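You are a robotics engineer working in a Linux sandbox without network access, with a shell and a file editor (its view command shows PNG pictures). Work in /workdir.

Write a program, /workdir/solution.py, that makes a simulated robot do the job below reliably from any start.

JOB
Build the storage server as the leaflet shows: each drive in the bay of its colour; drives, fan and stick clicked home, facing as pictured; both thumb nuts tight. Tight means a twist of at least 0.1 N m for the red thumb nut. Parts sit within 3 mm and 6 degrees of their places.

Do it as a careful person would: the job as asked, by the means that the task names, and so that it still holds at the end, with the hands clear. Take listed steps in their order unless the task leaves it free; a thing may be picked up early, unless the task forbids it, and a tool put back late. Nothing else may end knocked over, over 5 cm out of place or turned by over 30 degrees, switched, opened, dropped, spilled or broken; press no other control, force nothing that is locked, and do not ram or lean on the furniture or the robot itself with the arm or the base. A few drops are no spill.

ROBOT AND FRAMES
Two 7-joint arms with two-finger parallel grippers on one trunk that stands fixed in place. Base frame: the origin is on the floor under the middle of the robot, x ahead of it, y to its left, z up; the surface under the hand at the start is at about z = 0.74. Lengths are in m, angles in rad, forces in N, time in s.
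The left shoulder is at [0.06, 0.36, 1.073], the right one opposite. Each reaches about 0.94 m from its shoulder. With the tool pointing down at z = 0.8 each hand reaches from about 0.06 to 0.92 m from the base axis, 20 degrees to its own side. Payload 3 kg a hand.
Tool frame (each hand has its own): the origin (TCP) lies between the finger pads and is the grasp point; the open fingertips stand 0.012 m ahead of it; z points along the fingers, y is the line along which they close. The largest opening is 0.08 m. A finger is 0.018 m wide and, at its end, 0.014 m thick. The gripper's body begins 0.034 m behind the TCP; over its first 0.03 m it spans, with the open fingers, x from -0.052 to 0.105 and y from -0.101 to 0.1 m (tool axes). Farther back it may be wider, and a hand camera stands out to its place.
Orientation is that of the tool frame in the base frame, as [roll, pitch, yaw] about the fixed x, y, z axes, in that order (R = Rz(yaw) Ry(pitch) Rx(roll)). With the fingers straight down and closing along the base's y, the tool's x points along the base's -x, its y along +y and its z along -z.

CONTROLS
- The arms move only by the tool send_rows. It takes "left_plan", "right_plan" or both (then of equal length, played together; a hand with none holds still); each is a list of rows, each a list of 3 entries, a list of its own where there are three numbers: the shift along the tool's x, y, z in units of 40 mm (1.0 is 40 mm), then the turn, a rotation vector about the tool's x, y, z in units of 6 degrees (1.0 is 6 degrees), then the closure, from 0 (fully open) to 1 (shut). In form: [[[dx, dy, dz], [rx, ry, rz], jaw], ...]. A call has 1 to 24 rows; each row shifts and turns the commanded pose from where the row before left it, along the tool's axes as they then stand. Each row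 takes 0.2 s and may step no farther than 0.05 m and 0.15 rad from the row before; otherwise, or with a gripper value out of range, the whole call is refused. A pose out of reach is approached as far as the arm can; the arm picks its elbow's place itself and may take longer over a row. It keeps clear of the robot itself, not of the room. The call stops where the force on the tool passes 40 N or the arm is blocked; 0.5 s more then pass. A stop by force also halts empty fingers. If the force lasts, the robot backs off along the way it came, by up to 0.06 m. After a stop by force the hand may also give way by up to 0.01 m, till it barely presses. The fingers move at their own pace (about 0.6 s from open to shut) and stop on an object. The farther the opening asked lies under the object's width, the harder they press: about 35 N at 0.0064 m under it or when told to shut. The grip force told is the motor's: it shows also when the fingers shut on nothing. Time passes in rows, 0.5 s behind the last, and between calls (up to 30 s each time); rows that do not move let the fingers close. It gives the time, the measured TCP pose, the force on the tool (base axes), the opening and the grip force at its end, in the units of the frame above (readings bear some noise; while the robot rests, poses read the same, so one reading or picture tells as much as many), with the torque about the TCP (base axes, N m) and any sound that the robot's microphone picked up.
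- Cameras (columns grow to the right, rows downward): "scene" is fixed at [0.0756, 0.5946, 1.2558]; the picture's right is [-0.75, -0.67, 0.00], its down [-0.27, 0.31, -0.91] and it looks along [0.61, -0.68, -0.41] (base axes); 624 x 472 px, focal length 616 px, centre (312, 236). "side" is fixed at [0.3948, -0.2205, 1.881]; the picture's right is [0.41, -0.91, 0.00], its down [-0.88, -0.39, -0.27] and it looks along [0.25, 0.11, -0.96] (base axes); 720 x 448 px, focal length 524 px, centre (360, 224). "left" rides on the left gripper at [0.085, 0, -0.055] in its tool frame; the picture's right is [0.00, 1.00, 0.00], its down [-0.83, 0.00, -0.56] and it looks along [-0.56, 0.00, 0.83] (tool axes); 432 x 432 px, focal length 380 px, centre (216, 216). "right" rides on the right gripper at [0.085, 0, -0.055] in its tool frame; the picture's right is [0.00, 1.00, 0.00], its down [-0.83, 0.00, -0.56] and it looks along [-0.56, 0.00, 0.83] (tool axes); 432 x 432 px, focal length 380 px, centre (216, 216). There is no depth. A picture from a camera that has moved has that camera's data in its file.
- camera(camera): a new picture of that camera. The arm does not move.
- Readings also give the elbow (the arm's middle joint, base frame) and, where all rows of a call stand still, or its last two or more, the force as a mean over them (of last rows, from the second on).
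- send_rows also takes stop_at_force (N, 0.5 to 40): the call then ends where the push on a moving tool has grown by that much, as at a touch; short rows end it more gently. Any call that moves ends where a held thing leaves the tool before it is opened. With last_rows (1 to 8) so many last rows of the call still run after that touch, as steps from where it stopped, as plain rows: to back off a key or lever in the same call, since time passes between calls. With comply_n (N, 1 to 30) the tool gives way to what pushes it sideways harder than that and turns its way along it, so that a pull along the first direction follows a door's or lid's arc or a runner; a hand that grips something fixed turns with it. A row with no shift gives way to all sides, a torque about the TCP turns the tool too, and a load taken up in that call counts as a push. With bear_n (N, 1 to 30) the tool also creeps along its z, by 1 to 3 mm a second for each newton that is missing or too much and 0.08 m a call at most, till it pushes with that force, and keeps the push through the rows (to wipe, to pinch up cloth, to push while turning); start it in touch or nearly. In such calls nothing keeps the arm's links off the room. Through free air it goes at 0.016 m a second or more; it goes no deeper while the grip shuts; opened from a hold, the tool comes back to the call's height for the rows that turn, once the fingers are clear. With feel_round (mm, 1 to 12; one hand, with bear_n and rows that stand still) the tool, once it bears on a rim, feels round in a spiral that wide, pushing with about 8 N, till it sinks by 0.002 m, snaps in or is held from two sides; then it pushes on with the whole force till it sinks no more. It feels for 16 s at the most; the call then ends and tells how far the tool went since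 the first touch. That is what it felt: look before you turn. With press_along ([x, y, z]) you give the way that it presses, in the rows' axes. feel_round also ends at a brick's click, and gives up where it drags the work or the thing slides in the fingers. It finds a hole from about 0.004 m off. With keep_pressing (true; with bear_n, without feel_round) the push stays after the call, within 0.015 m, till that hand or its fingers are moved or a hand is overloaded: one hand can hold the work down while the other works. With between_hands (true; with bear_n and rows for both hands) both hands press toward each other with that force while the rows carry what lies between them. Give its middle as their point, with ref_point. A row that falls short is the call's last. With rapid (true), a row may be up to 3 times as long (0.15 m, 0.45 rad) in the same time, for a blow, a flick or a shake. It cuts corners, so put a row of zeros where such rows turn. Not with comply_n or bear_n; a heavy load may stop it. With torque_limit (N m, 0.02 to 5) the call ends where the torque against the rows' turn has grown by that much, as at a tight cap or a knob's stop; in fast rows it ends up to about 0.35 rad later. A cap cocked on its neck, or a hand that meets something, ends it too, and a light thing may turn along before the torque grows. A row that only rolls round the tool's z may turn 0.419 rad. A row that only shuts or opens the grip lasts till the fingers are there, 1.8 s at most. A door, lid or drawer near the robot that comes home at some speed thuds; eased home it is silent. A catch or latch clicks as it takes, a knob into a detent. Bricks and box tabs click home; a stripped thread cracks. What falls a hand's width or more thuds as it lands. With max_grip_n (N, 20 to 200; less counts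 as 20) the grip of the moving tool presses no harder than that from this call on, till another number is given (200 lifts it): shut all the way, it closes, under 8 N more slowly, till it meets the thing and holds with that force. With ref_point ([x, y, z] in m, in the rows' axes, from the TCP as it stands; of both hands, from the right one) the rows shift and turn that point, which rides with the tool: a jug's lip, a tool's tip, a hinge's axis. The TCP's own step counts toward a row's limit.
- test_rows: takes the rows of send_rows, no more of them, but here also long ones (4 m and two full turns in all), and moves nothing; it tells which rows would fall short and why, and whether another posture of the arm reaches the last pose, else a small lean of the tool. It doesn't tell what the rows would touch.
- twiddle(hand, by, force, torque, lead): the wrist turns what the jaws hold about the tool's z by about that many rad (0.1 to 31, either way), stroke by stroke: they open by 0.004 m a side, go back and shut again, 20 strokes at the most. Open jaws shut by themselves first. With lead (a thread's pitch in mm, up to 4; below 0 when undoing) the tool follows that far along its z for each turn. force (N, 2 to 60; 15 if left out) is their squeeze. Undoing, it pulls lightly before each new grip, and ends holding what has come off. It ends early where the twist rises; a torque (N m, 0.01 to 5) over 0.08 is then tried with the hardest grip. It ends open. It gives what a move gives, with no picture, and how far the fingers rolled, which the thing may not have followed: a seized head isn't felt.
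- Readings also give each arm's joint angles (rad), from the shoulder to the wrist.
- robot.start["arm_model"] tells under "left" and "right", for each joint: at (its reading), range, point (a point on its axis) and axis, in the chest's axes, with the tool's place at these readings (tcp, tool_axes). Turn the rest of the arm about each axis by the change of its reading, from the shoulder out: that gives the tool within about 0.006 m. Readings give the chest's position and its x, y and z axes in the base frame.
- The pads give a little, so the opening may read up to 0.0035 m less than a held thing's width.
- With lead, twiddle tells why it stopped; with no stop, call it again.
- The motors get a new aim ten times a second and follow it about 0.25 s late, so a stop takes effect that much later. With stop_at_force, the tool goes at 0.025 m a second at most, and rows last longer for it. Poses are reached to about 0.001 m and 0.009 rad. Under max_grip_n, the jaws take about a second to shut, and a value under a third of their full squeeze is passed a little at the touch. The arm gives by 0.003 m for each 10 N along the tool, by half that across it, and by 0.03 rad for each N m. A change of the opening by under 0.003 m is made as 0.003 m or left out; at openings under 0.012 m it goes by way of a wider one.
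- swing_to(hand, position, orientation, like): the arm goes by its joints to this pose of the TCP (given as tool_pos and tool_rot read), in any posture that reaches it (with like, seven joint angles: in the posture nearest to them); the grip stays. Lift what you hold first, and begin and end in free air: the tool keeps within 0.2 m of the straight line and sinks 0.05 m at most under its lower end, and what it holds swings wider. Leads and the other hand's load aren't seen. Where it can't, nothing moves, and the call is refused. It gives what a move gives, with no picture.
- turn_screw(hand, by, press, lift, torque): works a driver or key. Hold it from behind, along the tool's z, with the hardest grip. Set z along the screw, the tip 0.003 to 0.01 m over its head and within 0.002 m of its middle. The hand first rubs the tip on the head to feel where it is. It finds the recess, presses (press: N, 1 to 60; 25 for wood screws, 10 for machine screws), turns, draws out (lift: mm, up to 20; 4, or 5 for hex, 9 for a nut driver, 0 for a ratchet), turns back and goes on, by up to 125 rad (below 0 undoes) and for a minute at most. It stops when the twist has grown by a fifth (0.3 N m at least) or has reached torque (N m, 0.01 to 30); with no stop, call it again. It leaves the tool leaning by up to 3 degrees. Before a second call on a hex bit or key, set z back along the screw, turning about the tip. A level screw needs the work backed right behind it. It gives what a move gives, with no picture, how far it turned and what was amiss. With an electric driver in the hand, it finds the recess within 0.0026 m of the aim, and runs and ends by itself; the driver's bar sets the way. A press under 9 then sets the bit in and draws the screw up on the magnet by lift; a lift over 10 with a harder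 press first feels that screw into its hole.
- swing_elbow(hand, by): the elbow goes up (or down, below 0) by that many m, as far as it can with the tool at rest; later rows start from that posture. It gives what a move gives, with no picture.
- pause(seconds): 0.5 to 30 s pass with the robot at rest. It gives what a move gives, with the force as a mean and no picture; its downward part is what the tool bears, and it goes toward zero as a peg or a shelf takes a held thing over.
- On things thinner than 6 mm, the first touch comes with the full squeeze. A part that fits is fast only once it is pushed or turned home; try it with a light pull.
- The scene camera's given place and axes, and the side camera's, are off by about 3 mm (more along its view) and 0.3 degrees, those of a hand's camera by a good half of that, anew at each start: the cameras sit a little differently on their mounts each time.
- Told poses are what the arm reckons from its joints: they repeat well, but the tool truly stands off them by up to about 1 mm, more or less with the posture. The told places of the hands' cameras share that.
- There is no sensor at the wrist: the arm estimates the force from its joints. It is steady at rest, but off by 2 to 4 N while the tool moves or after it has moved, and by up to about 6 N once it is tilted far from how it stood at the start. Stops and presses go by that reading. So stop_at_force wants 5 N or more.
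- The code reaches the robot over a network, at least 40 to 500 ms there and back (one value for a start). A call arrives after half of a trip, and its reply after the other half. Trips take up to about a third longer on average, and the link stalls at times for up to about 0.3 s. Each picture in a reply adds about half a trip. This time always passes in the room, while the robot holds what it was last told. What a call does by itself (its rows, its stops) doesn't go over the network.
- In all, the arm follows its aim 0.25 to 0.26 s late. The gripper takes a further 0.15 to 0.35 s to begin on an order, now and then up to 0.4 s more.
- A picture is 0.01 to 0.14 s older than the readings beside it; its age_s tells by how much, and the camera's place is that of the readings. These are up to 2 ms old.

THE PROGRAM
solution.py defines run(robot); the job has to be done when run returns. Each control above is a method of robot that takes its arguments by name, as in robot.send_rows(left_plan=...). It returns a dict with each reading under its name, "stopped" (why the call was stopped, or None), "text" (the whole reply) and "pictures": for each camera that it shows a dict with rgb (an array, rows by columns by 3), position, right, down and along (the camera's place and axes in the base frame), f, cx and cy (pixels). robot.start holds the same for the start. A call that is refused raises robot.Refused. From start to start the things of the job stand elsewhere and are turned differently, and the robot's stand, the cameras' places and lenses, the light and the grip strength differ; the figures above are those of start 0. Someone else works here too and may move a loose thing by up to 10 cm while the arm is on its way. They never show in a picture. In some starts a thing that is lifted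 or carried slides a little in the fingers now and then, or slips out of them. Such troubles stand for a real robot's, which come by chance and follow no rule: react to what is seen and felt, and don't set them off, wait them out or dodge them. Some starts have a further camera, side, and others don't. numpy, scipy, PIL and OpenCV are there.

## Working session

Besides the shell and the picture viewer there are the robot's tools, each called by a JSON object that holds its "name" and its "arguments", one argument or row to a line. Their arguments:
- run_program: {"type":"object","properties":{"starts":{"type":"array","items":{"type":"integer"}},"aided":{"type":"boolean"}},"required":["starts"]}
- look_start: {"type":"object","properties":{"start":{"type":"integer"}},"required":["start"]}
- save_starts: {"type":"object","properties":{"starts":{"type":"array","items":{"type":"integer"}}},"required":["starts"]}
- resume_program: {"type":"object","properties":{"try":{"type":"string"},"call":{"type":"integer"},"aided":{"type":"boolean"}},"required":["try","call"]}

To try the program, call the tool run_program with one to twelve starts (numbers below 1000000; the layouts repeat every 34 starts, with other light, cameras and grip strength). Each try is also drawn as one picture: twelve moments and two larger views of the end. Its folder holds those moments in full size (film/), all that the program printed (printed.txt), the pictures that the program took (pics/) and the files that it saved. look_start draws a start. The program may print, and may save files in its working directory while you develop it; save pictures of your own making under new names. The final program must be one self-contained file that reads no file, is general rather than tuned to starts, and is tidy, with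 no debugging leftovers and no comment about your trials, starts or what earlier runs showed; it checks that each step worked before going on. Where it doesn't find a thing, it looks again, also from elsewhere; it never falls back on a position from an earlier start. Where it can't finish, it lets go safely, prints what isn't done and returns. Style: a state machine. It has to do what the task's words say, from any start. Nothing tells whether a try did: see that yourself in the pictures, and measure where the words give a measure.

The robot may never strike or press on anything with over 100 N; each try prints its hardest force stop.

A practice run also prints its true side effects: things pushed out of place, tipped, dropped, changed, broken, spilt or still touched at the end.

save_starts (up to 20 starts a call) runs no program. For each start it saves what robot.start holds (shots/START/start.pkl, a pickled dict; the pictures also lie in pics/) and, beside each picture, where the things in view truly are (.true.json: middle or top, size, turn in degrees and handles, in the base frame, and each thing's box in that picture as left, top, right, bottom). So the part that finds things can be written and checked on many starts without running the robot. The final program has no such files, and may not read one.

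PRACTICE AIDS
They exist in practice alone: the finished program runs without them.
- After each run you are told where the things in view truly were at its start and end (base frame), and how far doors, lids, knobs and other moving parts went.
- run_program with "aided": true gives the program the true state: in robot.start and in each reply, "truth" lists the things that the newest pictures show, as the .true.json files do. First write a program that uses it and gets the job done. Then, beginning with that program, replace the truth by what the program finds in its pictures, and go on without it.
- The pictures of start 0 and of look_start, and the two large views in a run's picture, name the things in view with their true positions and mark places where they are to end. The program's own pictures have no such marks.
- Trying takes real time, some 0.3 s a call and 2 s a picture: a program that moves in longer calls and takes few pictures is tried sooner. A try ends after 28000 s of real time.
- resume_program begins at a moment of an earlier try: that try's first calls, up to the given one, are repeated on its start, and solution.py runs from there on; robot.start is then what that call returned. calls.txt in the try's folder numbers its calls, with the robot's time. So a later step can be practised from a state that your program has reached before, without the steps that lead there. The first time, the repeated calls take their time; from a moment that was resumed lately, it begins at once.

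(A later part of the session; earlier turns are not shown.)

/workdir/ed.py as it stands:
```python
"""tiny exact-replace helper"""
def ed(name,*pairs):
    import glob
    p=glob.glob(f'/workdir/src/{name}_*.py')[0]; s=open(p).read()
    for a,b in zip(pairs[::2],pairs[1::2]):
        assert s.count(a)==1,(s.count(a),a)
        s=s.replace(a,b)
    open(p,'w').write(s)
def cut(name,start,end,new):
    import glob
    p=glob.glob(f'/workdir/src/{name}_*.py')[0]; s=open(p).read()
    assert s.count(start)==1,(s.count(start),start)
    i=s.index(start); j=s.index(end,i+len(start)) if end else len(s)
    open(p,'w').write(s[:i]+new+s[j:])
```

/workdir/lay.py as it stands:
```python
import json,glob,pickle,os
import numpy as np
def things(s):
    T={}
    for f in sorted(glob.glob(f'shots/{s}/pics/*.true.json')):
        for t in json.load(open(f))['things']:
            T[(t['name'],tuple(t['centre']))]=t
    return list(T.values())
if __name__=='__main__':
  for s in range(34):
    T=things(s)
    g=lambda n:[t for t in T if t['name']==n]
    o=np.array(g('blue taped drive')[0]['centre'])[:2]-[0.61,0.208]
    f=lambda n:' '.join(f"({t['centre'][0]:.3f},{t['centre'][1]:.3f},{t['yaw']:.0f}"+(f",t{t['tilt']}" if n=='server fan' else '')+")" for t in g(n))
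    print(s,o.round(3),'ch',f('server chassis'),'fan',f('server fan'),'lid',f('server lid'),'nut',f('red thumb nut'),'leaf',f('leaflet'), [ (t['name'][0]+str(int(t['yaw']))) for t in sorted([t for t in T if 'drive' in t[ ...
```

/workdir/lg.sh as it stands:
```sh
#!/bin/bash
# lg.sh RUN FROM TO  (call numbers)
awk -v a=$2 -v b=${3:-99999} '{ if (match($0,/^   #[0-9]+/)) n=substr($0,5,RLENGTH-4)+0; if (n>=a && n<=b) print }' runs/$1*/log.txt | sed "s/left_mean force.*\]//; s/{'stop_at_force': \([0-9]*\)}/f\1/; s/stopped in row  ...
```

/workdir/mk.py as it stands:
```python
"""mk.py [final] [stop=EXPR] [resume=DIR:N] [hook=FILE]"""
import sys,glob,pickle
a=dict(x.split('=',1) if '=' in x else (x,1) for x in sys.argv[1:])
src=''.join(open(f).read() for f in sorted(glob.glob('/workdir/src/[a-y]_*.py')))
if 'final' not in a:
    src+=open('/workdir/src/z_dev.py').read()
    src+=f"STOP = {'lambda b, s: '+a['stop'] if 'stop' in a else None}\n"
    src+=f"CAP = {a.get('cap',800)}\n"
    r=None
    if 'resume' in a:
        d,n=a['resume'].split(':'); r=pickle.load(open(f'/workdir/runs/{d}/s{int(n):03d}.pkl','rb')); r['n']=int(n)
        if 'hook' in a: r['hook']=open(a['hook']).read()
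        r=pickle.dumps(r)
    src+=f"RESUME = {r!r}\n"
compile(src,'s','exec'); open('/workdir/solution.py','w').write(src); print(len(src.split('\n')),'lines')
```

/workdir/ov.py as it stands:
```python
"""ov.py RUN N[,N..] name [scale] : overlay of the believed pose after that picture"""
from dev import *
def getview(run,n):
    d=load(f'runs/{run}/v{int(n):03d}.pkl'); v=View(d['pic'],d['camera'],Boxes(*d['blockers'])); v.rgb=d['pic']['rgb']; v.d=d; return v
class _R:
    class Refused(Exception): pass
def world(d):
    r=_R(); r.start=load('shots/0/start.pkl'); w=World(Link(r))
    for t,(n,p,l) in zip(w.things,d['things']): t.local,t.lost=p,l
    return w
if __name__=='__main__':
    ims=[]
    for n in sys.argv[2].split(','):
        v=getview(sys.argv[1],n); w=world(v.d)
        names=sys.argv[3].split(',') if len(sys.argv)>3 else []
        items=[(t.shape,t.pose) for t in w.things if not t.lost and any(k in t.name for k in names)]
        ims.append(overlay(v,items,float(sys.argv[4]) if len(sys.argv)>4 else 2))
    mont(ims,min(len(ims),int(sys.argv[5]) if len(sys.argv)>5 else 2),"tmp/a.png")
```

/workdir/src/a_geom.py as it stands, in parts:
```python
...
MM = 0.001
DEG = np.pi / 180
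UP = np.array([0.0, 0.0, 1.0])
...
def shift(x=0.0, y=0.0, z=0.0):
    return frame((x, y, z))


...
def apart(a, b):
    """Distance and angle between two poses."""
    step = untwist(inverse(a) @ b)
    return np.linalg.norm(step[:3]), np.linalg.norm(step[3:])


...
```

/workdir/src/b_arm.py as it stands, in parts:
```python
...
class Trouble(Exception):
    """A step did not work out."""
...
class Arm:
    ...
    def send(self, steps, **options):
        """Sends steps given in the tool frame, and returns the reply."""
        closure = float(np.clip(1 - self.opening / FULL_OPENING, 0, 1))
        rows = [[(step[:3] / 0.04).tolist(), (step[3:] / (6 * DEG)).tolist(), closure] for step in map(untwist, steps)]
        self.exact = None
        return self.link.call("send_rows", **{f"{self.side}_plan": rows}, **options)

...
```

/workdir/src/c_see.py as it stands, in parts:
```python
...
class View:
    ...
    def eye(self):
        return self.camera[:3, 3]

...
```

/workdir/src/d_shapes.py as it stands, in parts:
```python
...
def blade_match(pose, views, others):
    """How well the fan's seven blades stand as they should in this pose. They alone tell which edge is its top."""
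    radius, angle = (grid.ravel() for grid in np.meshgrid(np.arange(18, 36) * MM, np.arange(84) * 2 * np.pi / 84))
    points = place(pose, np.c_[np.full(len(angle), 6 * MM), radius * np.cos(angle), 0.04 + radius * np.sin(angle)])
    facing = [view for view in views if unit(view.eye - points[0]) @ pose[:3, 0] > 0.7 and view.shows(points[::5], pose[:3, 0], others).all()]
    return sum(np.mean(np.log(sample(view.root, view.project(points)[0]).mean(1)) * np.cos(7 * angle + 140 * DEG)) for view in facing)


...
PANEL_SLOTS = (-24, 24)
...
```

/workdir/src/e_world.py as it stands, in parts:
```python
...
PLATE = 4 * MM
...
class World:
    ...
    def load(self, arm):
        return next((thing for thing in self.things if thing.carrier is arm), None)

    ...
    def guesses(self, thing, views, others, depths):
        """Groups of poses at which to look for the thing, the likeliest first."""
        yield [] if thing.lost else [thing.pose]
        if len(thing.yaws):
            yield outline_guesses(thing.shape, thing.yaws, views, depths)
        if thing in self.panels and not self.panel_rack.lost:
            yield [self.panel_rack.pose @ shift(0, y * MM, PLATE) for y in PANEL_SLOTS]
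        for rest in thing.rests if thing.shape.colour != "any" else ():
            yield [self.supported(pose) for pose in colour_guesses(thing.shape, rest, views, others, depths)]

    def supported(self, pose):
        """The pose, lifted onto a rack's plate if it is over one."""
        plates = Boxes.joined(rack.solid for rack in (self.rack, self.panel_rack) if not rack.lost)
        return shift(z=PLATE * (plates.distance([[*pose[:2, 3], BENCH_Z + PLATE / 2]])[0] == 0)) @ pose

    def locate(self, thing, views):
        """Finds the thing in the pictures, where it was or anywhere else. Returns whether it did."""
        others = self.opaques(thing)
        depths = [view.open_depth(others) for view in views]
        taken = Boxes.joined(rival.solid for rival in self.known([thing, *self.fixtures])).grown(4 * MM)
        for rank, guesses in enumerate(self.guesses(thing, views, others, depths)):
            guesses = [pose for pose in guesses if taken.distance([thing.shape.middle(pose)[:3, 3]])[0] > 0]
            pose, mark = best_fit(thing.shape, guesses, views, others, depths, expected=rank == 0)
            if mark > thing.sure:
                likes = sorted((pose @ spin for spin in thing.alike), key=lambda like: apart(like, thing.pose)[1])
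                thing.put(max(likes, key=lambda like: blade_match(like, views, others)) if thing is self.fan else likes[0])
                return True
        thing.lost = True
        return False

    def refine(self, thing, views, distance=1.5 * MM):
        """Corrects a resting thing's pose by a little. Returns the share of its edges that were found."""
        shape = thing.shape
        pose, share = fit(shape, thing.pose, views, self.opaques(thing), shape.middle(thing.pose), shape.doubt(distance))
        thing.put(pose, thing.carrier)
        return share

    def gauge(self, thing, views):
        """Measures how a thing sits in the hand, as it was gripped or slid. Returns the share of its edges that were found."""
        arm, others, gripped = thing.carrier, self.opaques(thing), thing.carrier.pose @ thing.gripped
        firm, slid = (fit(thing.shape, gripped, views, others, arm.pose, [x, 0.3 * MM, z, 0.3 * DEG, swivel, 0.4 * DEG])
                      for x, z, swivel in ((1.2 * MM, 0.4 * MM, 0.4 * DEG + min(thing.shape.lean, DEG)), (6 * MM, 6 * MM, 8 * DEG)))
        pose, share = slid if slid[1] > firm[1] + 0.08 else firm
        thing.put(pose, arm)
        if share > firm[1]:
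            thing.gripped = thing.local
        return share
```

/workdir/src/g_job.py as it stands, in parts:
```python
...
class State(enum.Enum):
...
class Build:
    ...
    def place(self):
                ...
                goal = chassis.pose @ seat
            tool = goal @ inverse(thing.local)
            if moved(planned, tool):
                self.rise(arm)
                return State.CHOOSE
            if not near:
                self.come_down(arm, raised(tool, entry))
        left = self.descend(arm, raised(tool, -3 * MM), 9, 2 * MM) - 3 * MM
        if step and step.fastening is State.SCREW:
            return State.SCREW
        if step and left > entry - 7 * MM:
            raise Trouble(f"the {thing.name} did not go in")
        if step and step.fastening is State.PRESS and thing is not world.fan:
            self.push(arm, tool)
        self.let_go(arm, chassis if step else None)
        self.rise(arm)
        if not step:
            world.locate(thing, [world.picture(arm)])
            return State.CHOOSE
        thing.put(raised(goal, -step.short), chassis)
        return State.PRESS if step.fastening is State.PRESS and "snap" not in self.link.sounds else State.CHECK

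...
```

```bash
cd /workdir && ./lg.sh 023 169 500 190 | grep -v "^ #[0-9]* t[0-9]* [lr] [0-9]* p" | head -120
```

```text
 locate fan True [0.85] (814.7,-211.7,-0.9 h89.8 l0.6) d[0.7 -0. -5.7][1.2 -0. 0.4] 0.1s
 #172 t589 r 8 f10 p[790.5 -211.8 123.8] F[1.6 1.3 0.5] gap44.7/0 
 locate fan True [0.84] (815.8,-211.9,-0.4 h89.8 l0.1) d[-0.2 -1. 0.6][-0.5 0.1 -0. ] 0.1s
 #174 t593 r 6 f10 p[789.8 -212.8 83.6] F[0.5 -0.5 0.1] gap44.7/0 
PLACE fan
 gauge fan 0.77 (669.5,-166.5,175.1 h-90.2 l0.0) d[0.1 -0.1 -0.2][-0.1 -0.1 -0.1] 0.1s
 refine chassis 0.58 (668.3,-79.0,1.1 h-89.8 l0.2) d[-1.2 -1.1 -0. ][0. -0.1 0.2] 0.0s
 #180 t614 r 13 f8 p[694.8 -165.2 134.4] F[0. 0.4 0.7] gap24.4/44 
 gauge fan 0.67 (668.1,-164.9,51.1 h-90.2 l0.0) d[0.1 -0.2 0.3][-0.1 -0. -0. ] 0.1s
 refine chassis 0.57 (669.7,-79.1,0.6 h-89.9 l0.2) d[0.1 1.5 -0.5][0. 0. -0.1] 0.1s
 #182 t618 r 9 f9 p[695.7 -166.3 121.5] F[0.6 0.3 0. ] gap24.4/44 
PRESS fan
 #186 t631 r 7 f8 p[668.9 -165.9 139.3] F[1. 1.3 -0.9] gap0.0/30 
 #187 t637 r 24 f34 p[669.5 -166.4 120.3] F[-2. 1. 8.] gap0.0/31 
 #188 t640 r 13 f34 p[669.6 -166.4 120.1] F[-11.9 -1.7 36.3] gap0.0/30 
 #189 t642 r 10 f40 p[671. -166.1 120.4] F[-0.9 0. 6. ] gap10.0/1 stopped in row 5 (right hand): the force on the tool passed its limit at 44 N (the readings are from after the stop); the co
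CHECK fan
CHOOSE 
 plan dust filter seat left cost0.10 tool(752.7,193.8,95.1 h179.9 l0.4) goal(669.6,5.9,28.5 h-89.9 l0.2) 0.1s
PICK dust filter
 locate dust filter True [0.82] (771.9,194.3,5.1 h-90.2 l1.1) d[-0.8 -5.4 -0. ][-1.4 0.5 -0.1] 0.1s
 #194 t658 l 7 f10 p[750.5 194.3 135.7] F[-1.2 0.7 0.5] gap25.7/0 
 locate dust filter True [0.79] (772.7,194.0,5.2 h-90.1 l0.9) d[0.3 0.8 0. ][0.2 -0.3 0. ] 0.1s
 #196 t662 l 6 f10 p[750.5 194.4 96.2] F[-1.7 0. -1.2] gap25.7/0 
PLACE dust filter
 gauge dust filter 0.86 (670.4,4.9,176.5 h-90.0 l0.3) d[-0.1 1.5 -0.1][1. 0. 0.] 0.0s
 refine chassis 0.55 (668.0,-81.0,0.8 h-89.9 l0.1) d[2. -1.7 0.3][-0.1 -0. -0. ] 0.2s
 #201 t678 l 13 f8 p[644.3 4.7 142.6] F[-1. 1.6 0.1] gap5.2/44 
 gauge dust filter 0.89 (668.3,3.7,53.1 h-90.0 l0.0) d[0. -0.2 0.6][0.2 0. -0. ] 0.0s
 refine chassis 0.57 (668.4,-80.9,0.8 h-89.9 l0.0) d[-0.1 0.4 -0. ][-0. 0. 0.] 0.2s
 #203 t682 l 16 f9 p[644.5 4.2 135.9] F[-0.8 1.6 -1.6] gap5.2/44 STOP10
TROUBLE the dust filter did not go in
RECOVER dust filter
CHOOSE 
 plan dust filter seat left cost0.00 tool(646.1,5.1,264.8 h-179.9 l0.5) goal(668.3,4.1,28.8 h-89.9 l0.0) 0.2s
PLACE dust filter
 gauge dust filter 0.88 (668.8,3.2,175.3 h-89.9 l0.0) d[-0.1 0.2 -0.6][-0.2 0. -0. ] 0.1s
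 refine chassis 0.56 (668.2,-80.8,1.1 h-89.9 l0.1) d[-0.1 -0.2 0.3][-0.1 -0. 0. ] 0.3s
 #207 t694 l 13 f8 p[644.4 5.2 143.1] F[-1.2 0.3 0.5] gap5.2/44 
 gauge dust filter 0.91 (668.0,3.8,53.4 h-90.0 l0.0) d[0.2 -0.2 0.5][0.2 -0.1 -0.1] 0.1s
 refine chassis 0.57 (668.6,-81.0,0.8 h-89.9 l0.0) d[0.1 0.3 -0.3][0. 0.1 -0. ] 0.2s
 #209 t700 l 16 f9 p[644.9 4.6 120.3] F[-2.3 0.4 1.1] gap5.2/44 STOP16
CHECK dust filter
CHOOSE 
 plan side panel seat right cost0.07 tool(683.0,-440.5,101.6 h-90.0 l3.3) goal(721.6,-80.9,28.8 h-89.9 l0.0) 0.2s
PICK side panel
 locate side panel True [0.66] (686.8,-377.5,0.7 h-90.0 l2.1) d[8.3 -2. -4.5][-1.2 0.4 -0.1] 0.1s
 #215 t719 r 7 f10 p[683.7 -449.9 137.1] F[0. 1.4 0.9] gap23.0/0 
 locate side panel True [0.55] (685.8,-379.4,6.6 h-90.0 l1.3) d[1.9 -0.8 6. ][-0.9 -0.7 0. ] 0.1s
 #217 t722 r 5 f10 p[684.5 -450. 103. ] F[0.2 1.8 0.7] gap23.0/0 
PLACE side panel
 gauge side panel 0.83 (719.4,-74.5,178.8 h-89.6 l1.6) d[-5.8 -0. 2.2][-0.1 1.8 -0.1] 0.0s
 refine chassis 0.56 (669.8,-79.0,1.2 h-89.8 l0.1) d[-2. 1.3 0.4][0.1 0.1 0.1] 0.2s
 #222 t739 r 13 f8 p[723.4 -154.1 147.3] F[0.7 0.1 0.5] gap2.3/44 
 gauge side panel 0.9 (722.9,-79.0,51.9 h-89.9 l0.0) d[-0.3 0. 0.9][0.1 0.7 0.1] 0.1s
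 refine chassis 0.56 (669.5,-78.6,0.6 h-89.8 l0.3) d[-0.4 -0.3 -0.6][0. 0.2 -0. ] 0.2s
 #224 t743 r 15 f9 p[723.7 -154.5 145.2] F[-0.2 -0.2 1.4] gap2.3/44 STOP6
TROUBLE the side panel did not go in
RECOVER side panel
CHOOSE 
 plan side panel seat right cost0.00 tool(722.8,-150.4,272.0 h-89.9 l1.9) goal(722.5,-78.6,28.6 h-89.8 l0.3) 0.1s
PLACE side panel
 gauge side panel 0.82 (723.0,-89.8,158.3 h-90.2 l10.2) d[10.6 0.4 -17.1][0. -10.3 -0.2] 0.0s
 refine chassis 0.54 (669.7,-78.8,0.8 h-89.8 l0.2) d[0.2 0.2 0.2][0. -0.1 0.1] 0.2s
 #228 t756 r 17 f8 p[723. -160.8 149.6] F[1.5 0.5 -0.6] gap2.3/44 
 gauge side panel 0.86 (723.1,-77.5,50.6 h-89.9 l0.0) d[-0.4 0.4 0.6][-0.2 0.5 -0.4] 0.0s
 refine chassis 0.53 (669.5,-78.9,0.9 h-89.7 l0.1) d[0.2 -0.1 0. ][-0.1 -0. 0. ] 0.1s
 #230 t761 r 14 f9 p[723.5 -161.5 128. ] F[-0.8 0. 4.9] gap2.3/44 
CHECK side panel
CHOOSE 
 plan side panel seat right cost0.06 tool(636.9,-441.9,101.5 h-89.8 l1.3) goal(616.5,-79.2,28.8 h-89.7 l0.1) 0.1s
PICK side panel
 locate side panel True [0.6] (637.0,-380.0,-1.4 h-90.1 l0.4) d[9.6 -2.1 -6.5][-0.9 0.4 -0.3] 0.1s
 #235 t774 r 7 f10 p[635.9 -452.1 134. ] F[-0.4 1. 1.6] gap23.4/0 
 locate side panel True [0.6] (635.4,-361.6,1.8 h-92.3 l1.4) d[-18.4 -1.6 3.2][-1.5 -1. -2.2] 0.1s
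 #237 t778 r 6 f10 p[634.3 -432.5 99. ] F[0.9 0.4 1.2] gap23.4/0 
PLACE side panel
 gauge side panel 0.9 (617.5,-74.6,178.6 h-89.9 l1.8) d[-3.4 0.7 2.1][0.1 1.7 0.1] 0.0s
 refine chassis 0.52 (669.7,-79.0,1.0 h-89.7 l0.2) d[0. 0.2 0.1][0.1 -0. -0. ] 0.2s
 #242 t794 r 13 f8 p[616.4 -153.1 146.3] F[-0.6 0.9 0.9] gap3.0/44 
 gauge side panel 0.95 (616.8,-82.4,48.1 h-89.8 l1.8) d[2.2 -0.2 -2.6][-0. -2.1 0.1] 0.0s
 refine chassis 0.54 (669.7,-78.9,1.3 h-89.8 l0.2) d[-0. -0. 0.3][-0. 0.1 -0. ] 0.2s
 #244 t798 r 15 f9 p[617.1 -153.1 138.9] F[-0.6 1.1 1.5] gap3.0/44 STOP10
CHECK side panel
CHOOSE 
 plan lid seat right cost0.65 tool(837.2,-423.3,22.8 h-100.6 l0.0) goal(669.5,-79.5,133.8 h-89.8 l0.2) 0.4s
PICK lid
 locate lid True [0.85] (837.5,-424.6,2.3 h-100.7 l0.1) d[1.2 0.5 1.4][0. 0. -0.1] 0.2s
 #249 t814 r 13 f10 p[838.3 -424.2 64.4] F[0.4 1.2 1.7] gap36.0/0 
 locate lid True [0.77] (837.2,-424.8,1.7 h-100.7 l0.1) d[0.2 -0.2 -0.5][-0. 0.1 -0. ] 0.3s
 #251 t818 r 6 f10 p[836.7 -424.4 23.9] F[0. -0.7 0.8] gap36.0/0 
PLACE lid
 gauge lid 0.66 (671.0,-79.3,175.6 h-89.9 l0.0) d[0.7 -0.2 -0.1][0.3 0.2 0.1] 0.3s
 #256 t831 r 5 f8 p[669.7 -79.6 172. ] F[0.5 0.6 -2.6] gap15.9/44 
 gauge lid 0.64 (669.1,-80.2,150.1 h-89.8 l0.0) d[-0. -0. 0.][0. 0. 0.] 0.3s
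 #258 t834 r 12 f9 p[670.3 -78. 170.6] F[0.6 -0.1 -3.6] gap15.9/44 STOP7
TROUBLE the lid did not go in
RECOVER lid
CHOOSE 
 plan lid seat right cost0.00 tool(670.4,-78.2,197.6 h-89.9 l0.0) goal(669.5,-79.5,133.8 h-89.8 l0.2) 0.2s
PLACE lid
 gauge lid 0.67 (668.8,-79.3,175.8 h-89.9 l0.0) d[-0. 0. -0.][0.1 -0. -0. ] 0.2s
 #262 t842 r 5 f8 p[670.1 -78.7 171.1] F[1.4 -0.6 -2.2] gap15.9/44 
 gauge lid 0.65 (669.5,-79.3,149.6 h-89.3 l0.0) d[-0.1 -0. 0. ][-0. 0.1 0. ] 0.2s
 #264 t845 r 12 f9 p[669.9 -78.6 170.6] F[0.3 -0.3 -2.5] gap15.9/44 STOP7
TROUBLE the lid did not go in
RECOVER lid
CHOOSE 
 plan lid seat right cost0.00 tool(669.7,-78.9,197.0 h-90.0 l0.0) goal(669.5,-79.5,133.8 h-89.8 l0.2) 0.2s
PLACE lid
 gauge lid 0.67 (669.1,-79.8,175.0 h-89.9 l0.0) d[0.1 0. -0. ][-0.1 -0.1 -0. ] 0.2s
 #267 t851 r 5 f8 p[670.3 -78.8 172.2] F[1. -1. -1.7] gap15.9/44 
 gauge lid 0.64 (669.9,-79.6,150.2 h-89.9 l0.0) d[-0. 0. -0.][0. 0. 0.] 0.3s
 #269 t855 r 12 f9 p[670.6 -78.3 170.6] F[-0.6 0. -1.6] gap15.9/44 STOP7
TROUBLE the lid did not go in
RECOVER lid
CHOOSE 
 plan lid seat right cost0.00 tool(669.8,-78.7,197.8 h-90.0 l0.0) goal(669.5,-79.5,133.8 h-89.8 l0.2) 0.2s
PLACE lid
 gauge lid 0.66 (669.8,-79.9,175.6 h-90.1 l0.0) d[0.3 0.3 0.1][-0.7 -0.1 -0.2] 0.3s
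```

```bash
cd /workdir && export OMP_NUM_THREADS=1 OPENBLAS_NUM_THREADS=1 && python ov.py 023_start9 214,216,223,234,236,243 panel 1.15 3; grep -n "#18[789]\|#209" runs/023_start9/log.txt | cut -c1-420
```

```text
29:   #187 t637 r 24 {'stop_at_force': 34} p[ 669.5 -166.4  120.3] F[-2.  1.  8.] gap0.0/31 
30:   #188 t640 r 13 {'stop_at_force': 34} p[ 669.6 -166.4  120.1] F[-11.9  -1.7  36.3] gap0.0/30 
31:   #189 t642 r 10 {'stop_at_force': 40} p[ 671.  -166.1  120.4] F[-0.9  0.   6. ] gap10.0/1 stopped in row 5 (right hand): the force on the tool passed its limit at 44 N (the readings are from after the stop); the commanded pose is now the measured one
71:   #209 t700 l 16 {'stop_at_force': 9} p[644.9   4.6 120.3] F[-2.3  0.4  1.1] gap5.2/44 stopped in row 16 (left hand): the force on the tool changed by as much as was asked; the commanded pose now lies on the row's line, as far along as the tool got
```

View /workdir/tmp/a.png

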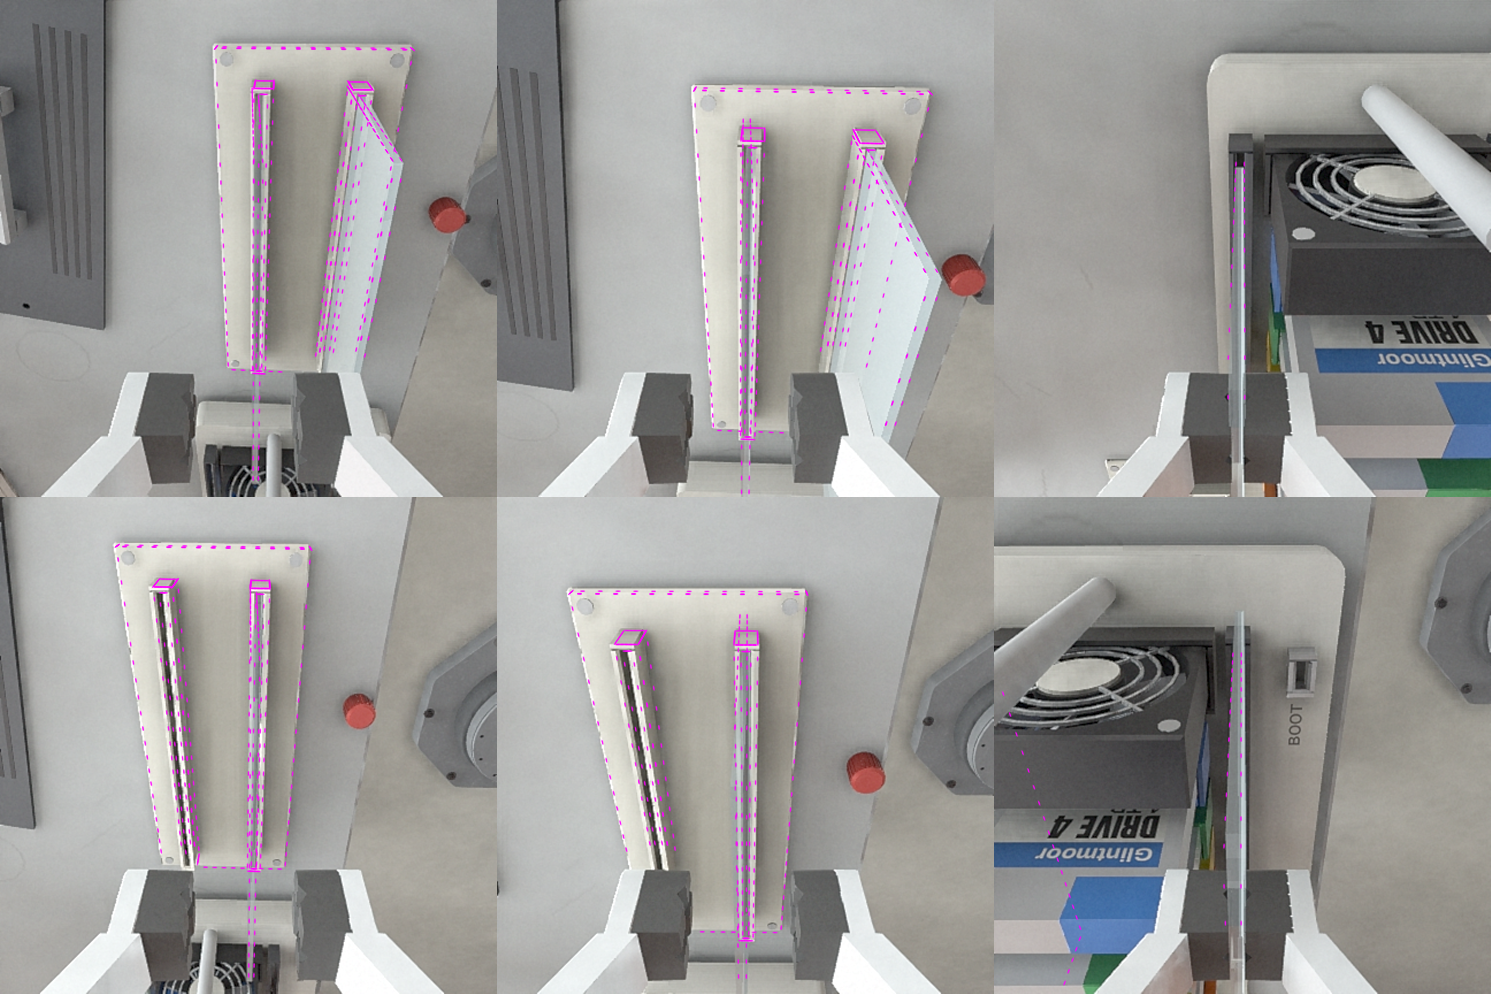

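```bash
cd /workdir && export OMP_NUM_THREADS=1 OPENBLAS_NUM_THREADS=1 && grep -c heard runs/023_start9/log.txt; sed -n 22,34p runs/023_start9/log.txt | cut -c1-200; grep -h -B2 -A1 heard runs/018_start9/log.txt | cut -c1-330 | tail -12; tail -3 runs/023_start9/log.txt | cut -c1-150;  python ov.py 023_start9 255,257 lid,chassis 1.3
```

```text
0
      refine chassis 0.57  (669.7,-79.1,0.6 h-89.9 l0.2) d[ 0.1  1.5 -0.5][ 0.   0.  -0.1] 0.1s
   #182 t618 r 9 {'stop_at_force': 9} p[ 695.7 -166.3  121.5] F[0.6 0.3 0. ] gap24.4/44 
   #183 t620 r 2  p[ 695.8 -166.4  121.9] F[ 0.6 -0.3  0.4] gap29.4/0 
   #184 t623 r 9  p[ 695.5 -165.6  186.6] F[ 0.8  2.1 -1.8] gap29.4/0 
PRESS fan
   #185 t627 r 16  p[ 670.8 -166.2  187.3] F[ 0.   0.  -1.5] gap0.0/30 
   #186 t631 r 7 {'stop_at_force': 8} p[ 668.9 -165.9  139.3] F[ 1.   1.3 -0.9] gap0.0/30 
   #187 t637 r 24 {'stop_at_force': 34} p[ 669.5 -166.4  120.3] F[-2.  1.  8.] gap0.0/31 
   #188 t640 r 13 {'stop_at_force': 34} p[ 669.6 -166.4  120.1] F[-11.9  -1.7  36.3] gap0.0/30 
   #189 t642 r 10 {'stop_at_force': 40} p[ 671.  -166.1  120.4] F[-0.9  0.   6. ] gap10.0/1 stopped in row 5 (right hand): the force on the tool passed its limit at 44 N (the readings are from after t
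   #190 t645 r 9  p[ 670.2 -166.1  186.3] F[ 0.7 -0.8 -2.5] gap0.0/0 
CHECK fan
CHOOSE 
   #78 t275 l 16 {'stop_at_force': 28} p[669.5 -95.4 116.9] F[-2.3  4.5 -1.3] gap69.9 heard: snap | stops so far: 1, the hardest at 40 N | stopped in row 16 (left hand): the force on the tool changed by as much as was asked; the commanded pose now lies on the row's line, as far along as the tool got
   #79 t277 l 2  p[668.9 -96.1 117.3] F[-0.3  1.6 -0.5] gap74.0 left_mean force: [-0.32, 2.38, -0.85] | right_mean force: [0.3, 0.76, -0.43] | stops so far: 1, the hardest at 40 N
--
   #103 t362 r 18  p[669.5 -64.7 187.1] F[0.3 1.  0. ] gap0.0 stops so far: 1, the hardest at 40 N
   #104 t365 r 6 {'stop_at_force': 8} p[668.7 -63.8 145.8] F[0.9 0.7 0.3] gap0.0 stops so far: 1, the hardest at 40 N
   #105 t369 r 17 {'stop_at_force': 28} p[669.8 -64.1 142.4] F[-4.3 -0.5 20.1] gap0.0 heard: snap | stops so far: 1, the hardest at 40 N
   #106 t372 r 8  p[669.5 -64.8 175.7] F[ 0.5  0.6 -2.5] gap0.0 stops so far: 1, the hardest at 40 N
--
      refine chassis 0.68  (669.3,-80.2,1.1 h-90.0 l0.1) d[ 0.3 -0.   0.5][-0.   0.1  0. ] 0.2s
   #119 t414 l 24 {'stop_at_force': 9} p[669.5 -32.1 117.7] F[ 0.3 -0.1 -0.2] gap69.9 stops so far: 1, the hardest at 40 N | stopped in row 24 (left hand): the force on the tool changed by as much as was asked; the commanded pose now lies on the row's line, as far along as the tool got
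   #120 t418 l 16 {'stop_at_force': 28} p[669.  -31.9 116.4] F[-6.4  8.8 22.3] gap69.9 heard: snap | stops so far: 1, the hardest at 40 N
   #121 t422 l 2  p[669.  -31.8 116.5] F[0.  0.9 0.4] gap74.0 left_mean force: [0.08, 1.12, 0.24] | right_mean force: [1.22, 1.48, 0.39] | stops so far: 1, the hardest at 40 N
   #274 t864 r 12 {'stop_at_force': 9} p[670.3 -78.5 170.6] F[ 1.2  0.  -2.3] gap15.9/45 stopped in row 7 (right hand): the force on the tool changed 
TROUBLE the lid did not go in
END done=8 real 293s cpu 11s sim 864s
```

View /workdir/tmp/a.png

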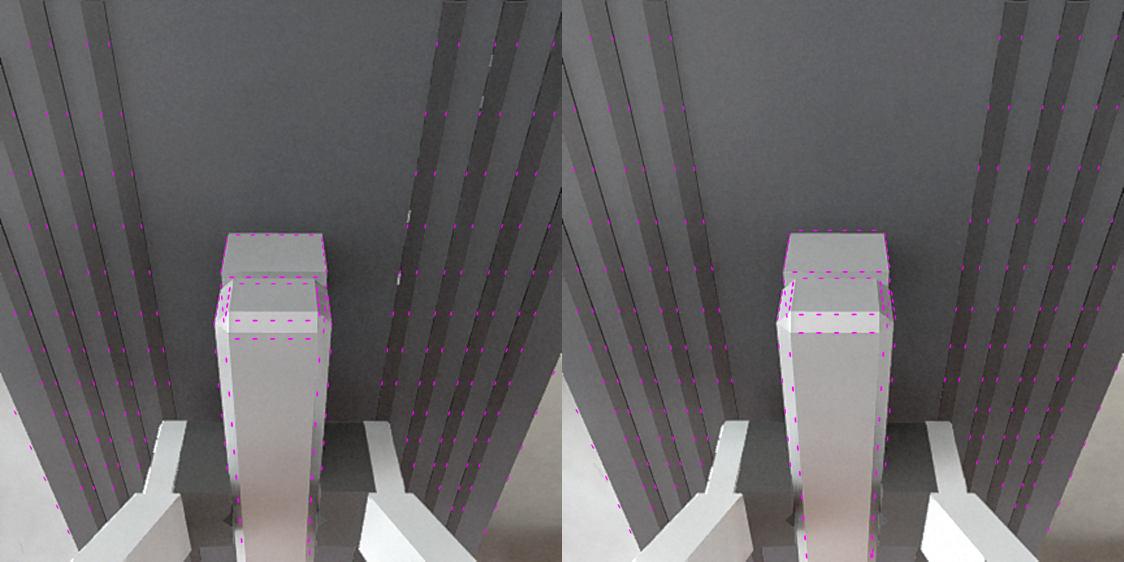

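```bash
cd /workdir && python - <<'E'
import pickle,glob
for f in ('runs/021_start9/v130.pkl','runs/022_start9/v156.pkl','runs/023_start9/v179.pkl','runs/023_start9/v200.pkl','runs/023_start9/v223.pkl','runs/023_start9/v243.pkl','runs/023_start9/v255.pkl'):
    d=pickle.load(open(f,'rb'))
    for t in d['truth'] or []:
        if 'fan' in t['name'] or ('255' in f and 'panel' in t['name']): print(f[-8:],{k:v for k,v in t.items() if k not in('box',)})
import lay
print([t for t in lay.things(16) if 'fan' in t['name']])
E
sed -n 180,192p runs/023_start9/calls.txt | cut -c1-250; ls runs/023_start9/film; ls tmp | head -50
```

```text
v130.pkl {'name': 'server fan', 'centre': [0.844, 0.324, 0.755], 'size': [0.025, 0.08, 0.08], 'yaw': 48.0, 'tilt': 87, 'foot_top_z': [0.74, 0.769]}
v156.pkl {'name': 'server fan', 'centre': [0.816, -0.212, 0.78], 'size': [0.025, 0.08, 0.08], 'yaw': 90.0, 'tilt': 180, 'foot_top_z': [0.74, 0.82]}
v179.pkl {'name': 'server fan', 'centre': [0.669, -0.167, 0.956], 'size': [0.025, 0.08, 0.08], 'yaw': -90.0, 'tilt': 180, 'foot_top_z': [0.915, 0.996]}
v223.pkl {'name': 'server fan', 'centre': [0.67, -0.166, 0.808], 'size': [0.025, 0.08, 0.08], 'yaw': -90.0, 'tilt': 180, 'foot_top_z': [0.768, 0.848]}
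v243.pkl {'name': 'server fan', 'centre': [0.67, -0.166, 0.808], 'size': [0.025, 0.08, 0.08], 'yaw': -90.0, 'tilt': 180, 'foot_top_z': [0.768, 0.848]}
v255.pkl {'name': 'clear side panel', 'centre': [0.617, -0.091, 0.827], 'size': [0.2, 0.003, 0.102], 'yaw': -90.0, 'tilt': 5, 'foot_top_z': [0.768, 0.887]}
v255.pkl {'name': 'clear side panel', 'centre': [0.723, -0.076, 0.827], 'size': [0.2, 0.003, 0.102], 'yaw': -90.0, 'tilt': 5, 'foot_top_z': [0.768, 0.886]}
v255.pkl {'name': 'server fan', 'centre': [0.67, -0.166, 0.808], 'size': [0.025, 0.08, 0.08], 'yaw': -90.0, 'tilt': 180, 'foot_top_z': [0.768, 0.848]}
[{'name': 'server fan', 'centre': [0.775, 0.13, 0.784], 'size': [0.025, 0.08, 0.08], 'yaw': -90.0, 'tilt': 0, 'foot_top_z': [0.744, 0.824], 'box': [232, 174, 255, 229]}]
180 613.9 s send_rows
181 614.5 s camera
182 617.8 s send_rows
183 619.8 s send_rows
184 622.7 s send_rows
185 627.3 s send_rows
186 630.7 s send_rows
187 636.6 s send_rows
188 640.3 s send_rows
189 642.2 s send_rows
190 645.1 s send_rows
191 649.4 s send_rows
192 653.8 s send_rows
00_0s.png
01_34s.png
02_88s.png
03_127s.png
04_168s.png
05_212s.png
06_270s.png
07_342s.png
08_430s.png
09_566s.png
10_700s.png
11_864s.png
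a.png
a.txt
b.png
b.txt
c.png
d.png
p0.txt
p1.txt
par.pkl
s0.png
s1.png
s12.png
s15.png
s16.png
s17.png
s2.png
s20.png
s30.png
s4.png
s5.png
s8.png
```

```bash
cd /workdir && export OMP_NUM_THREADS=1 OPENBLAS_NUM_THREADS=1 && python - <<'E'
from ed import *
ed('d','np.cos(7 * angle + 140 * DEG)','np.cos(7 * angle - 40 * DEG)')
ed('e','''            yield [self.panel_rack.pose @ shift(0, y * MM, PLATE) for y in PANEL_SLOTS]
''','''            yield self.panel_slots()
''','''    def supported(self, pose):''','''    def panel_slots(self):
        return [self.panel_rack.pose @ shift(0, y * MM, PLATE) for y in PANEL_SLOTS]

    def supported(self, pose):''','''            if mark > thing.sure:
''','''            if mark > thing.sure:
                if thing in self.panels and not self.panel_rack.lost:
                    self.refine(self.panel_rack, views)
                    pose = next((slot for slot in self.panel_slots() if apart(slot, pose)[0] < 0.025), pose)
''','''        pose, share = slid if slid[1] > firm[1] + 0.08 else firm
''','''        pose, share = slid if slid[1] > firm[1] + 0.08 and thing not in self.panels else firm
''')
ed('g','''        if step and left > entry - 7 * MM:
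''','''        if step and left > (3 * MM if step.fastening is None else entry - 7 * MM):
''')
E
python mk.py resume=018_start9:127 cap=260
```

```text
1752 lines
```

{"name": "resume_program", "arguments": {
  "try": "018_start9",
  "call": 127,
  "aided": true
}}

```text
start 9: the program ran to its end; ended at 723 s after 93 calls; force stops 2, the hardest at 46 N; side effects: wnas filter is still touched; picture: runs/024_start9/film.png
truly, at the start (base frame, m): server chassis middle [0.723, -0.067, 0.812], turned -85.0 degrees; dust filter middle [0.775, 0.195, 0.792], turned -90.0 degrees; clear side panel middle [0.636, -0.37, 0.795], turned -90.0 degrees; clear side panel middle [0.684, -0.37, 0.795], turned -90.0 degrees; server lid middle [0.837, -0.424, 0.754], turned -101.0 degrees; red taped drive middle [0.66, 0.161, 0.794], turned -90.0 degrees; yellow taped drive middle [0.66, 0.255, 0.794], turned -90.0 degrees; green taped drive middle [0.66, 0.114, 0.794], turned -90.0 degrees; blue taped drive middle [0.66, 0.208, 0.794], turned -90.0 degrees; server fan middle [0.844, 0.324, 0.755], turned 48.0 degrees; red thumb nut middle [0.593, 0.005, 0.747], turned -170.0 degrees; red thumb nut middle [0.573, -0.397, 0.747], turned 11.0 degrees; purple boot stick middle [0.76, 0.255, 0.765], turned -90.0 degrees
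truly, at the end (base frame, m): server chassis middle [0.656, -0.079, 0.812], turned -90.0 degrees; dust filter middle [0.669, 0.006, 0.832], turned -90.0 degrees; clear side panel middle [0.636, -0.37, 0.795], turned -90.0 degrees; clear side panel middle [0.684, -0.37, 0.795], turned -90.0 degrees; server lid middle [0.837, -0.424, 0.754], turned -101.0 degrees; red taped drive middle [0.669, -0.031, 0.82], turned -89.0 degrees; yellow taped drive middle [0.669, -0.063, 0.82], turned -90.0 degrees; green taped drive middle [0.67, -0.095, 0.82], turned -89.0 degrees; blue taped drive middle [0.67, -0.127, 0.82], turned -90.0 degrees; server fan middle [0.67, -0.166, 0.808], turned -90.0 degrees; red thumb nut middle [0.666, 0.361, 0.747], turned -75.0 degrees; red thumb nut middle [0.573, -0.397, 0.747], turned 11.0 degrees; purple boot stick middle [0.76, 0.255, 0.765], turned -90.0 degrees; leaflet middle [1.053, -0.099, 0.873], turned -86.0 degrees
PICK: the left hand missed the fan
PLACE: the dust filter did not go in
PLACE: the dust filter did not go in
PLACE: the dust filter did not go in
PLACE: the dust filter did not go in
PLACE: the dust filter did not go in
```

```bash
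cd /workdir && ./lg.sh 024 127 500 230 | grep -E "STOP|heard|TROUBLE|plan|twiddle|END|f9 |f34|f40|Error" | cut -c1-330 | head -70
```

```text
TROUBLE the left hand missed the fan
 plan fan relay left cost1.24 tool(844.1,321.8,25.3 h-132.5 l3.5) goalFalse via (585.7,34.5,265.6 h71.1 l48.4) tool(602.1,-13.6,310.8 h180.0 l48.4) 0.1s
 plan fan relay left cost2.01 tool(870.3,302.7,23.8 h140.3 l15.2) goalFalse via (633.0,7.5,278.8 h66.0 l70.0) tool(601.3,-14.8,308.5 h180.0 l55.1) 0.1s
 plan fan seat right cost0.00 tool(600.7,-16.8,304.5 h179.3 l55.1) goal(669.3,-167.2,41.0 h-90.0 l0.1) via (600.0,-49.5,266.3 h0.0 l52.4) tool(600.0,34.6,298.1 h90.0 l37.4) 0.1s
 plan fan seat left cost0.00 tool(600.1,31.9,298.5 h89.6 l37.0) goal(669.3,-167.2,41.0 h-90.0 l0.1) 0.1s
 #174 t586 l 9 f9 p[695.1 -167.2 123. ] F[-0.9 -0.2 0.2] gap24.2/44 
 #181 t612 r 24 f34 p[671.3 -166.9 121.7] F[-2.7 -0.3 7.8] gap0.0/34 
 #182 t616 r 13 f34 p[670.7 -167.2 120.4] F[-13.4 -4.6 31.4] gap0.0/34 heard: snap
 plan dust filter seat left cost0.10 tool(752.7,193.8,95.1 h179.9 l0.4) goal(669.9,4.3,28.9 h-89.9 l0.0) 0.2s
 #196 t658 l 16 f9 p[644.1 4.2 136.2] F[-2.2 0.6 0.8] gap5.2/44 STOP9
TROUBLE the dust filter did not go in
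 plan dust filter seat left cost0.00 tool(645.0,5.3,264.0 h180.0 l0.5) goal(668.4,4.0,28.8 h-89.9 l0.0) 0.1s
 #202 t674 l 16 f9 p[643.5 4.7 135.3] F[-1.8 0.9 0.8] gap5.2/44 STOP9
TROUBLE the dust filter did not go in
 plan dust filter seat left cost0.00 tool(644.6,6.0,264.4 h-179.9 l1.2) goal(668.5,4.2,28.8 h-89.9 l0.0) 0.1s
 #208 t690 l 16 f9 p[643.4 4.8 135.1] F[-2. -0.2 -1.4] gap5.2/44 STOP9
TROUBLE the dust filter did not go in
 plan dust filter seat left cost0.00 tool(645.3,5.4,264.7 h179.9 l1.1) goal(668.6,4.1,28.7 h-89.9 l0.1) 0.1s
 #214 t706 l 17 f9 p[643.2 4.4 134.9] F[-1.2 0.3 -0.3] gap5.2/44 STOP10
TROUBLE the dust filter did not go in
 plan dust filter seat left cost0.00 tool(643.7,4.6,265.2 h-179.6 l0.2) goal(668.5,4.3,28.7 h-89.9 l0.0) 0.1s
 #220 t723 l 16 f9 p[643.1 4.7 135.1] F[-1.3 0.5 -1.3] gap5.2/44 STOP10
TROUBLE the dust filter did not go in
END done=5 real 254s cpu 8s sim 723s
```

```bash
cd /workdir && export OMP_NUM_THREADS=1 OPENBLAS_NUM_THREADS=1 && ./lg.sh 024 129 152 200 | head -40; python - <<'E'
from ed import *
ed('g','''        if step and step.fastening is State.SCREW:
            return State.SCREW
        if step and left > (3 * MM if step.fastening is None else entry - 7 * MM):
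            raise Trouble(f"the {thing.name} did not go in")
''','''        if step and step.fastening is State.SCREW:
            return State.SCREW
        if step and left > (3 * MM if step.fastening is None else entry - 9 * MM):
            arm.send([np.eye(4)] * 2, bear_n=12, feel_round=4, press_along=(-UP @ arm.pose[:3, :3]).tolist())
            left = arm.pose[2, 3] - tool[2, 3]
        if step and left > (3 * MM if step.fastening is None else entry - 9 * MM):
            raise Trouble(f"the {thing.name} did not go in")
''')
E
python mk.py resume=024_start9:197 cap=200
```

```text
 #129 t455 l 16 p[846.3 321.9 189.1] F[-1.5 2. 0.4] gap80.0/0 
 locate fan True [0.93] (816.0,291.3,16.9 h48.2 l86.7) d[-0.7 -2.1 -3.4][0.2 0.1 0.5] 0.1s
 #131 t462 l 13 f10 p[844.4 322. 65.8] F[0.6 0.1 -2.2] gap80.0/0 
 locate fan True [0.85] (816.7,291.9,17.3 h47.6 l86.5) d[0.4 0.1 0.8][0. -0.3 0. ] 0.1s
 #133 t466 l 7 f10 p[841.5 327.2 41.4] F[-0.9 0.2 -0.5] gap80.0/0 
 #134 t472 l 24 f25 p[847.9 319.5 38.8] F[-2.7 -0.1 5.5] gap80.0/0 
 #135 t474 l 5 f25 p[849. 318.7 37.5] F[-5.3 0.8 14.9] gap80.0/0 
 #136 t475 l 2 p[850.4 318.5 38.3] F[-0.4 -0.4 -0.6] gap41.2/2 stopped in row 1 (left hand): the force on the tool passed its limit at 46 N (the readings are from after the stop); the commanded pose i
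 #137 t477 l 2 p[850.4 318.5 38. ] F[-0.5 -0.1 -1.4] gap80.0/0 
TROUBLE the left hand missed the fan
RECOVER fan
 #138 t481 l 13 p[851.2 318.7 191.2] F[-1.2 -0.8 -2.5] gap80.0/0 
CHOOSE 
 plan fan relay left cost1.24 tool(844.1,321.8,25.3 h-132.5 l3.5) goalFalse via (585.7,34.5,265.6 h71.1 l48.4) tool(602.1,-13.6,310.8 h180.0 l48.4) 0.1s
PICK fan
 #139 t483 l 3 p[844.1 322.4 187.1] F[-0.7 1. -1.3] gap80.0/0 
 locate fan True [0.21, 0.82] (895.9,333.5,12.0 h-161.6 l89.7) d[-0.1 30.2 84.3][-176.9 0.4 6. ] 0.3s
CHOOSE 
 plan fan relay left cost2.01 tool(870.3,302.7,23.8 h140.3 l15.2) goalFalse via (633.0,7.5,278.8 h66.0 l70.0) tool(601.3,-14.8,308.5 h180.0 l55.1) 0.1s
PICK fan
 #141 t489 l 19 p[871.2 303.9 189.7] F[-1.4 -0.4 -2. ] gap80.0/0 
 locate fan True [0.89] (896.1,334.5,12.0 h174.5 l89.6) d[-0. 0.5 -0.9][0.1 -0.1 0.4] 0.0s
 #143 t496 l 13 f10 p[870.5 304.1 63.4] F[-0.4 -0.1 -0.2] gap80.0/0 
 locate fan True [0.83] (896.2,334.2,12.9 h-149.5 l89.8) d[0.9 -0.3 0.2][-0.2 0.2 -0.6] 0.1s
 #145 t500 l 7 f10 p[873.9 308.2 39.3] F[0.6 0.5 -1.4] gap80.0/0 
 #146 t506 l 24 f25 p[871.1 301.8 35.3] F[4.6 5.7 2.1] gap80.0/0 
 #147 t508 l 5 f25 p[871.5 301.5 32.6] F[3. 3.8 10. ] gap80.1/0 
 #148 t509 l 2 p[871.5 301.4 32. ] F[6.6 3.6 6.5] gap79.2/41 
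 #149 t513 l 14 p[871.4 301.1 192.9] F[0.1 -0.1 -2.5] gap79.2/40 
HAND_OVER fan
 #150 t518 l 17 p[600.4 14.1 304.3] F[0.1 -0.6 0.1] gap79.2/41 
 gauge fan 0.69 (631.9,2.0,275.4 h65.0 l69.8) d[-7.4 0.7 0.5][-1.1 0.5 -0.4] 0.1s
 #152 t523 r 16 p[611.1 -67.2 339.6] F[1.3 0.5 1.4] gap37.1/0 
1755 lines
```

{"name": "resume_program", "arguments": {
  "try": "024_start9",
  "call": 197,
  "aided": true
}}

```text
start 9: the program ran to its end; ended at 1000 s after 86 calls; force stops 1, the hardest at 46 N; side effects: wnas panel0 is still touched; picture: runs/025_start9/film.png
truly, at the start (base frame, m): server chassis middle [0.723, -0.067, 0.812], turned -85.0 degrees; dust filter middle [0.775, 0.195, 0.792], turned -90.0 degrees; clear side panel middle [0.636, -0.37, 0.795], turned -90.0 degrees; clear side panel middle [0.684, -0.37, 0.795], turned -90.0 degrees; server lid middle [0.837, -0.424, 0.754], turned -101.0 degrees; red taped drive middle [0.66, 0.161, 0.794], turned -90.0 degrees; yellow taped drive middle [0.66, 0.255, 0.794], turned -90.0 degrees; green taped drive middle [0.66, 0.114, 0.794], turned -90.0 degrees; blue taped drive middle [0.66, 0.208, 0.794], turned -90.0 degrees; server fan middle [0.844, 0.324, 0.755], turned 48.0 degrees; red thumb nut middle [0.593, 0.005, 0.747], turned -170.0 degrees; red thumb nut middle [0.573, -0.397, 0.747], turned 11.0 degrees; purple boot stick middle [0.76, 0.255, 0.765], turned -90.0 degrees
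truly, at the end (base frame, m): server chassis middle [0.654, -0.079, 0.812], turned -90.0 degrees; dust filter middle [0.666, 0.005, 0.818], turned -90.0 degrees; clear side panel middle [0.613, -0.079, 0.827], turned -90.0 degrees; clear side panel middle [0.719, -0.076, 0.827], turned -90.0 degrees; server lid middle [0.837, -0.424, 0.754], turned -101.0 degrees; red taped drive middle [0.668, -0.031, 0.82], turned -90.0 degrees; yellow taped drive middle [0.668, -0.063, 0.82], turned -90.0 degrees; green taped drive middle [0.668, -0.095, 0.82], turned -90.0 degrees; blue taped drive middle [0.667, -0.127, 0.82], turned -90.0 degrees; server fan middle [0.667, -0.166, 0.808], turned -90.0 degrees; red thumb nut middle [0.666, 0.361, 0.747], turned -75.0 degrees; red thumb nut middle [0.573, -0.397, 0.747], turned 11.0 degrees; purple boot stick middle [0.76, 0.255, 0.765], turned -90.0 degrees; leaflet middle [1.053, -0.099, 0.873], turned -86.0 degrees
PLACE: the side panel did not go in
PLACE: the side panel did not go in
PLACE: the side panel did not go in
PLACE: the side panel did not go in
PLACE: the side panel did not go in
PLACE: the side panel did not go in
```

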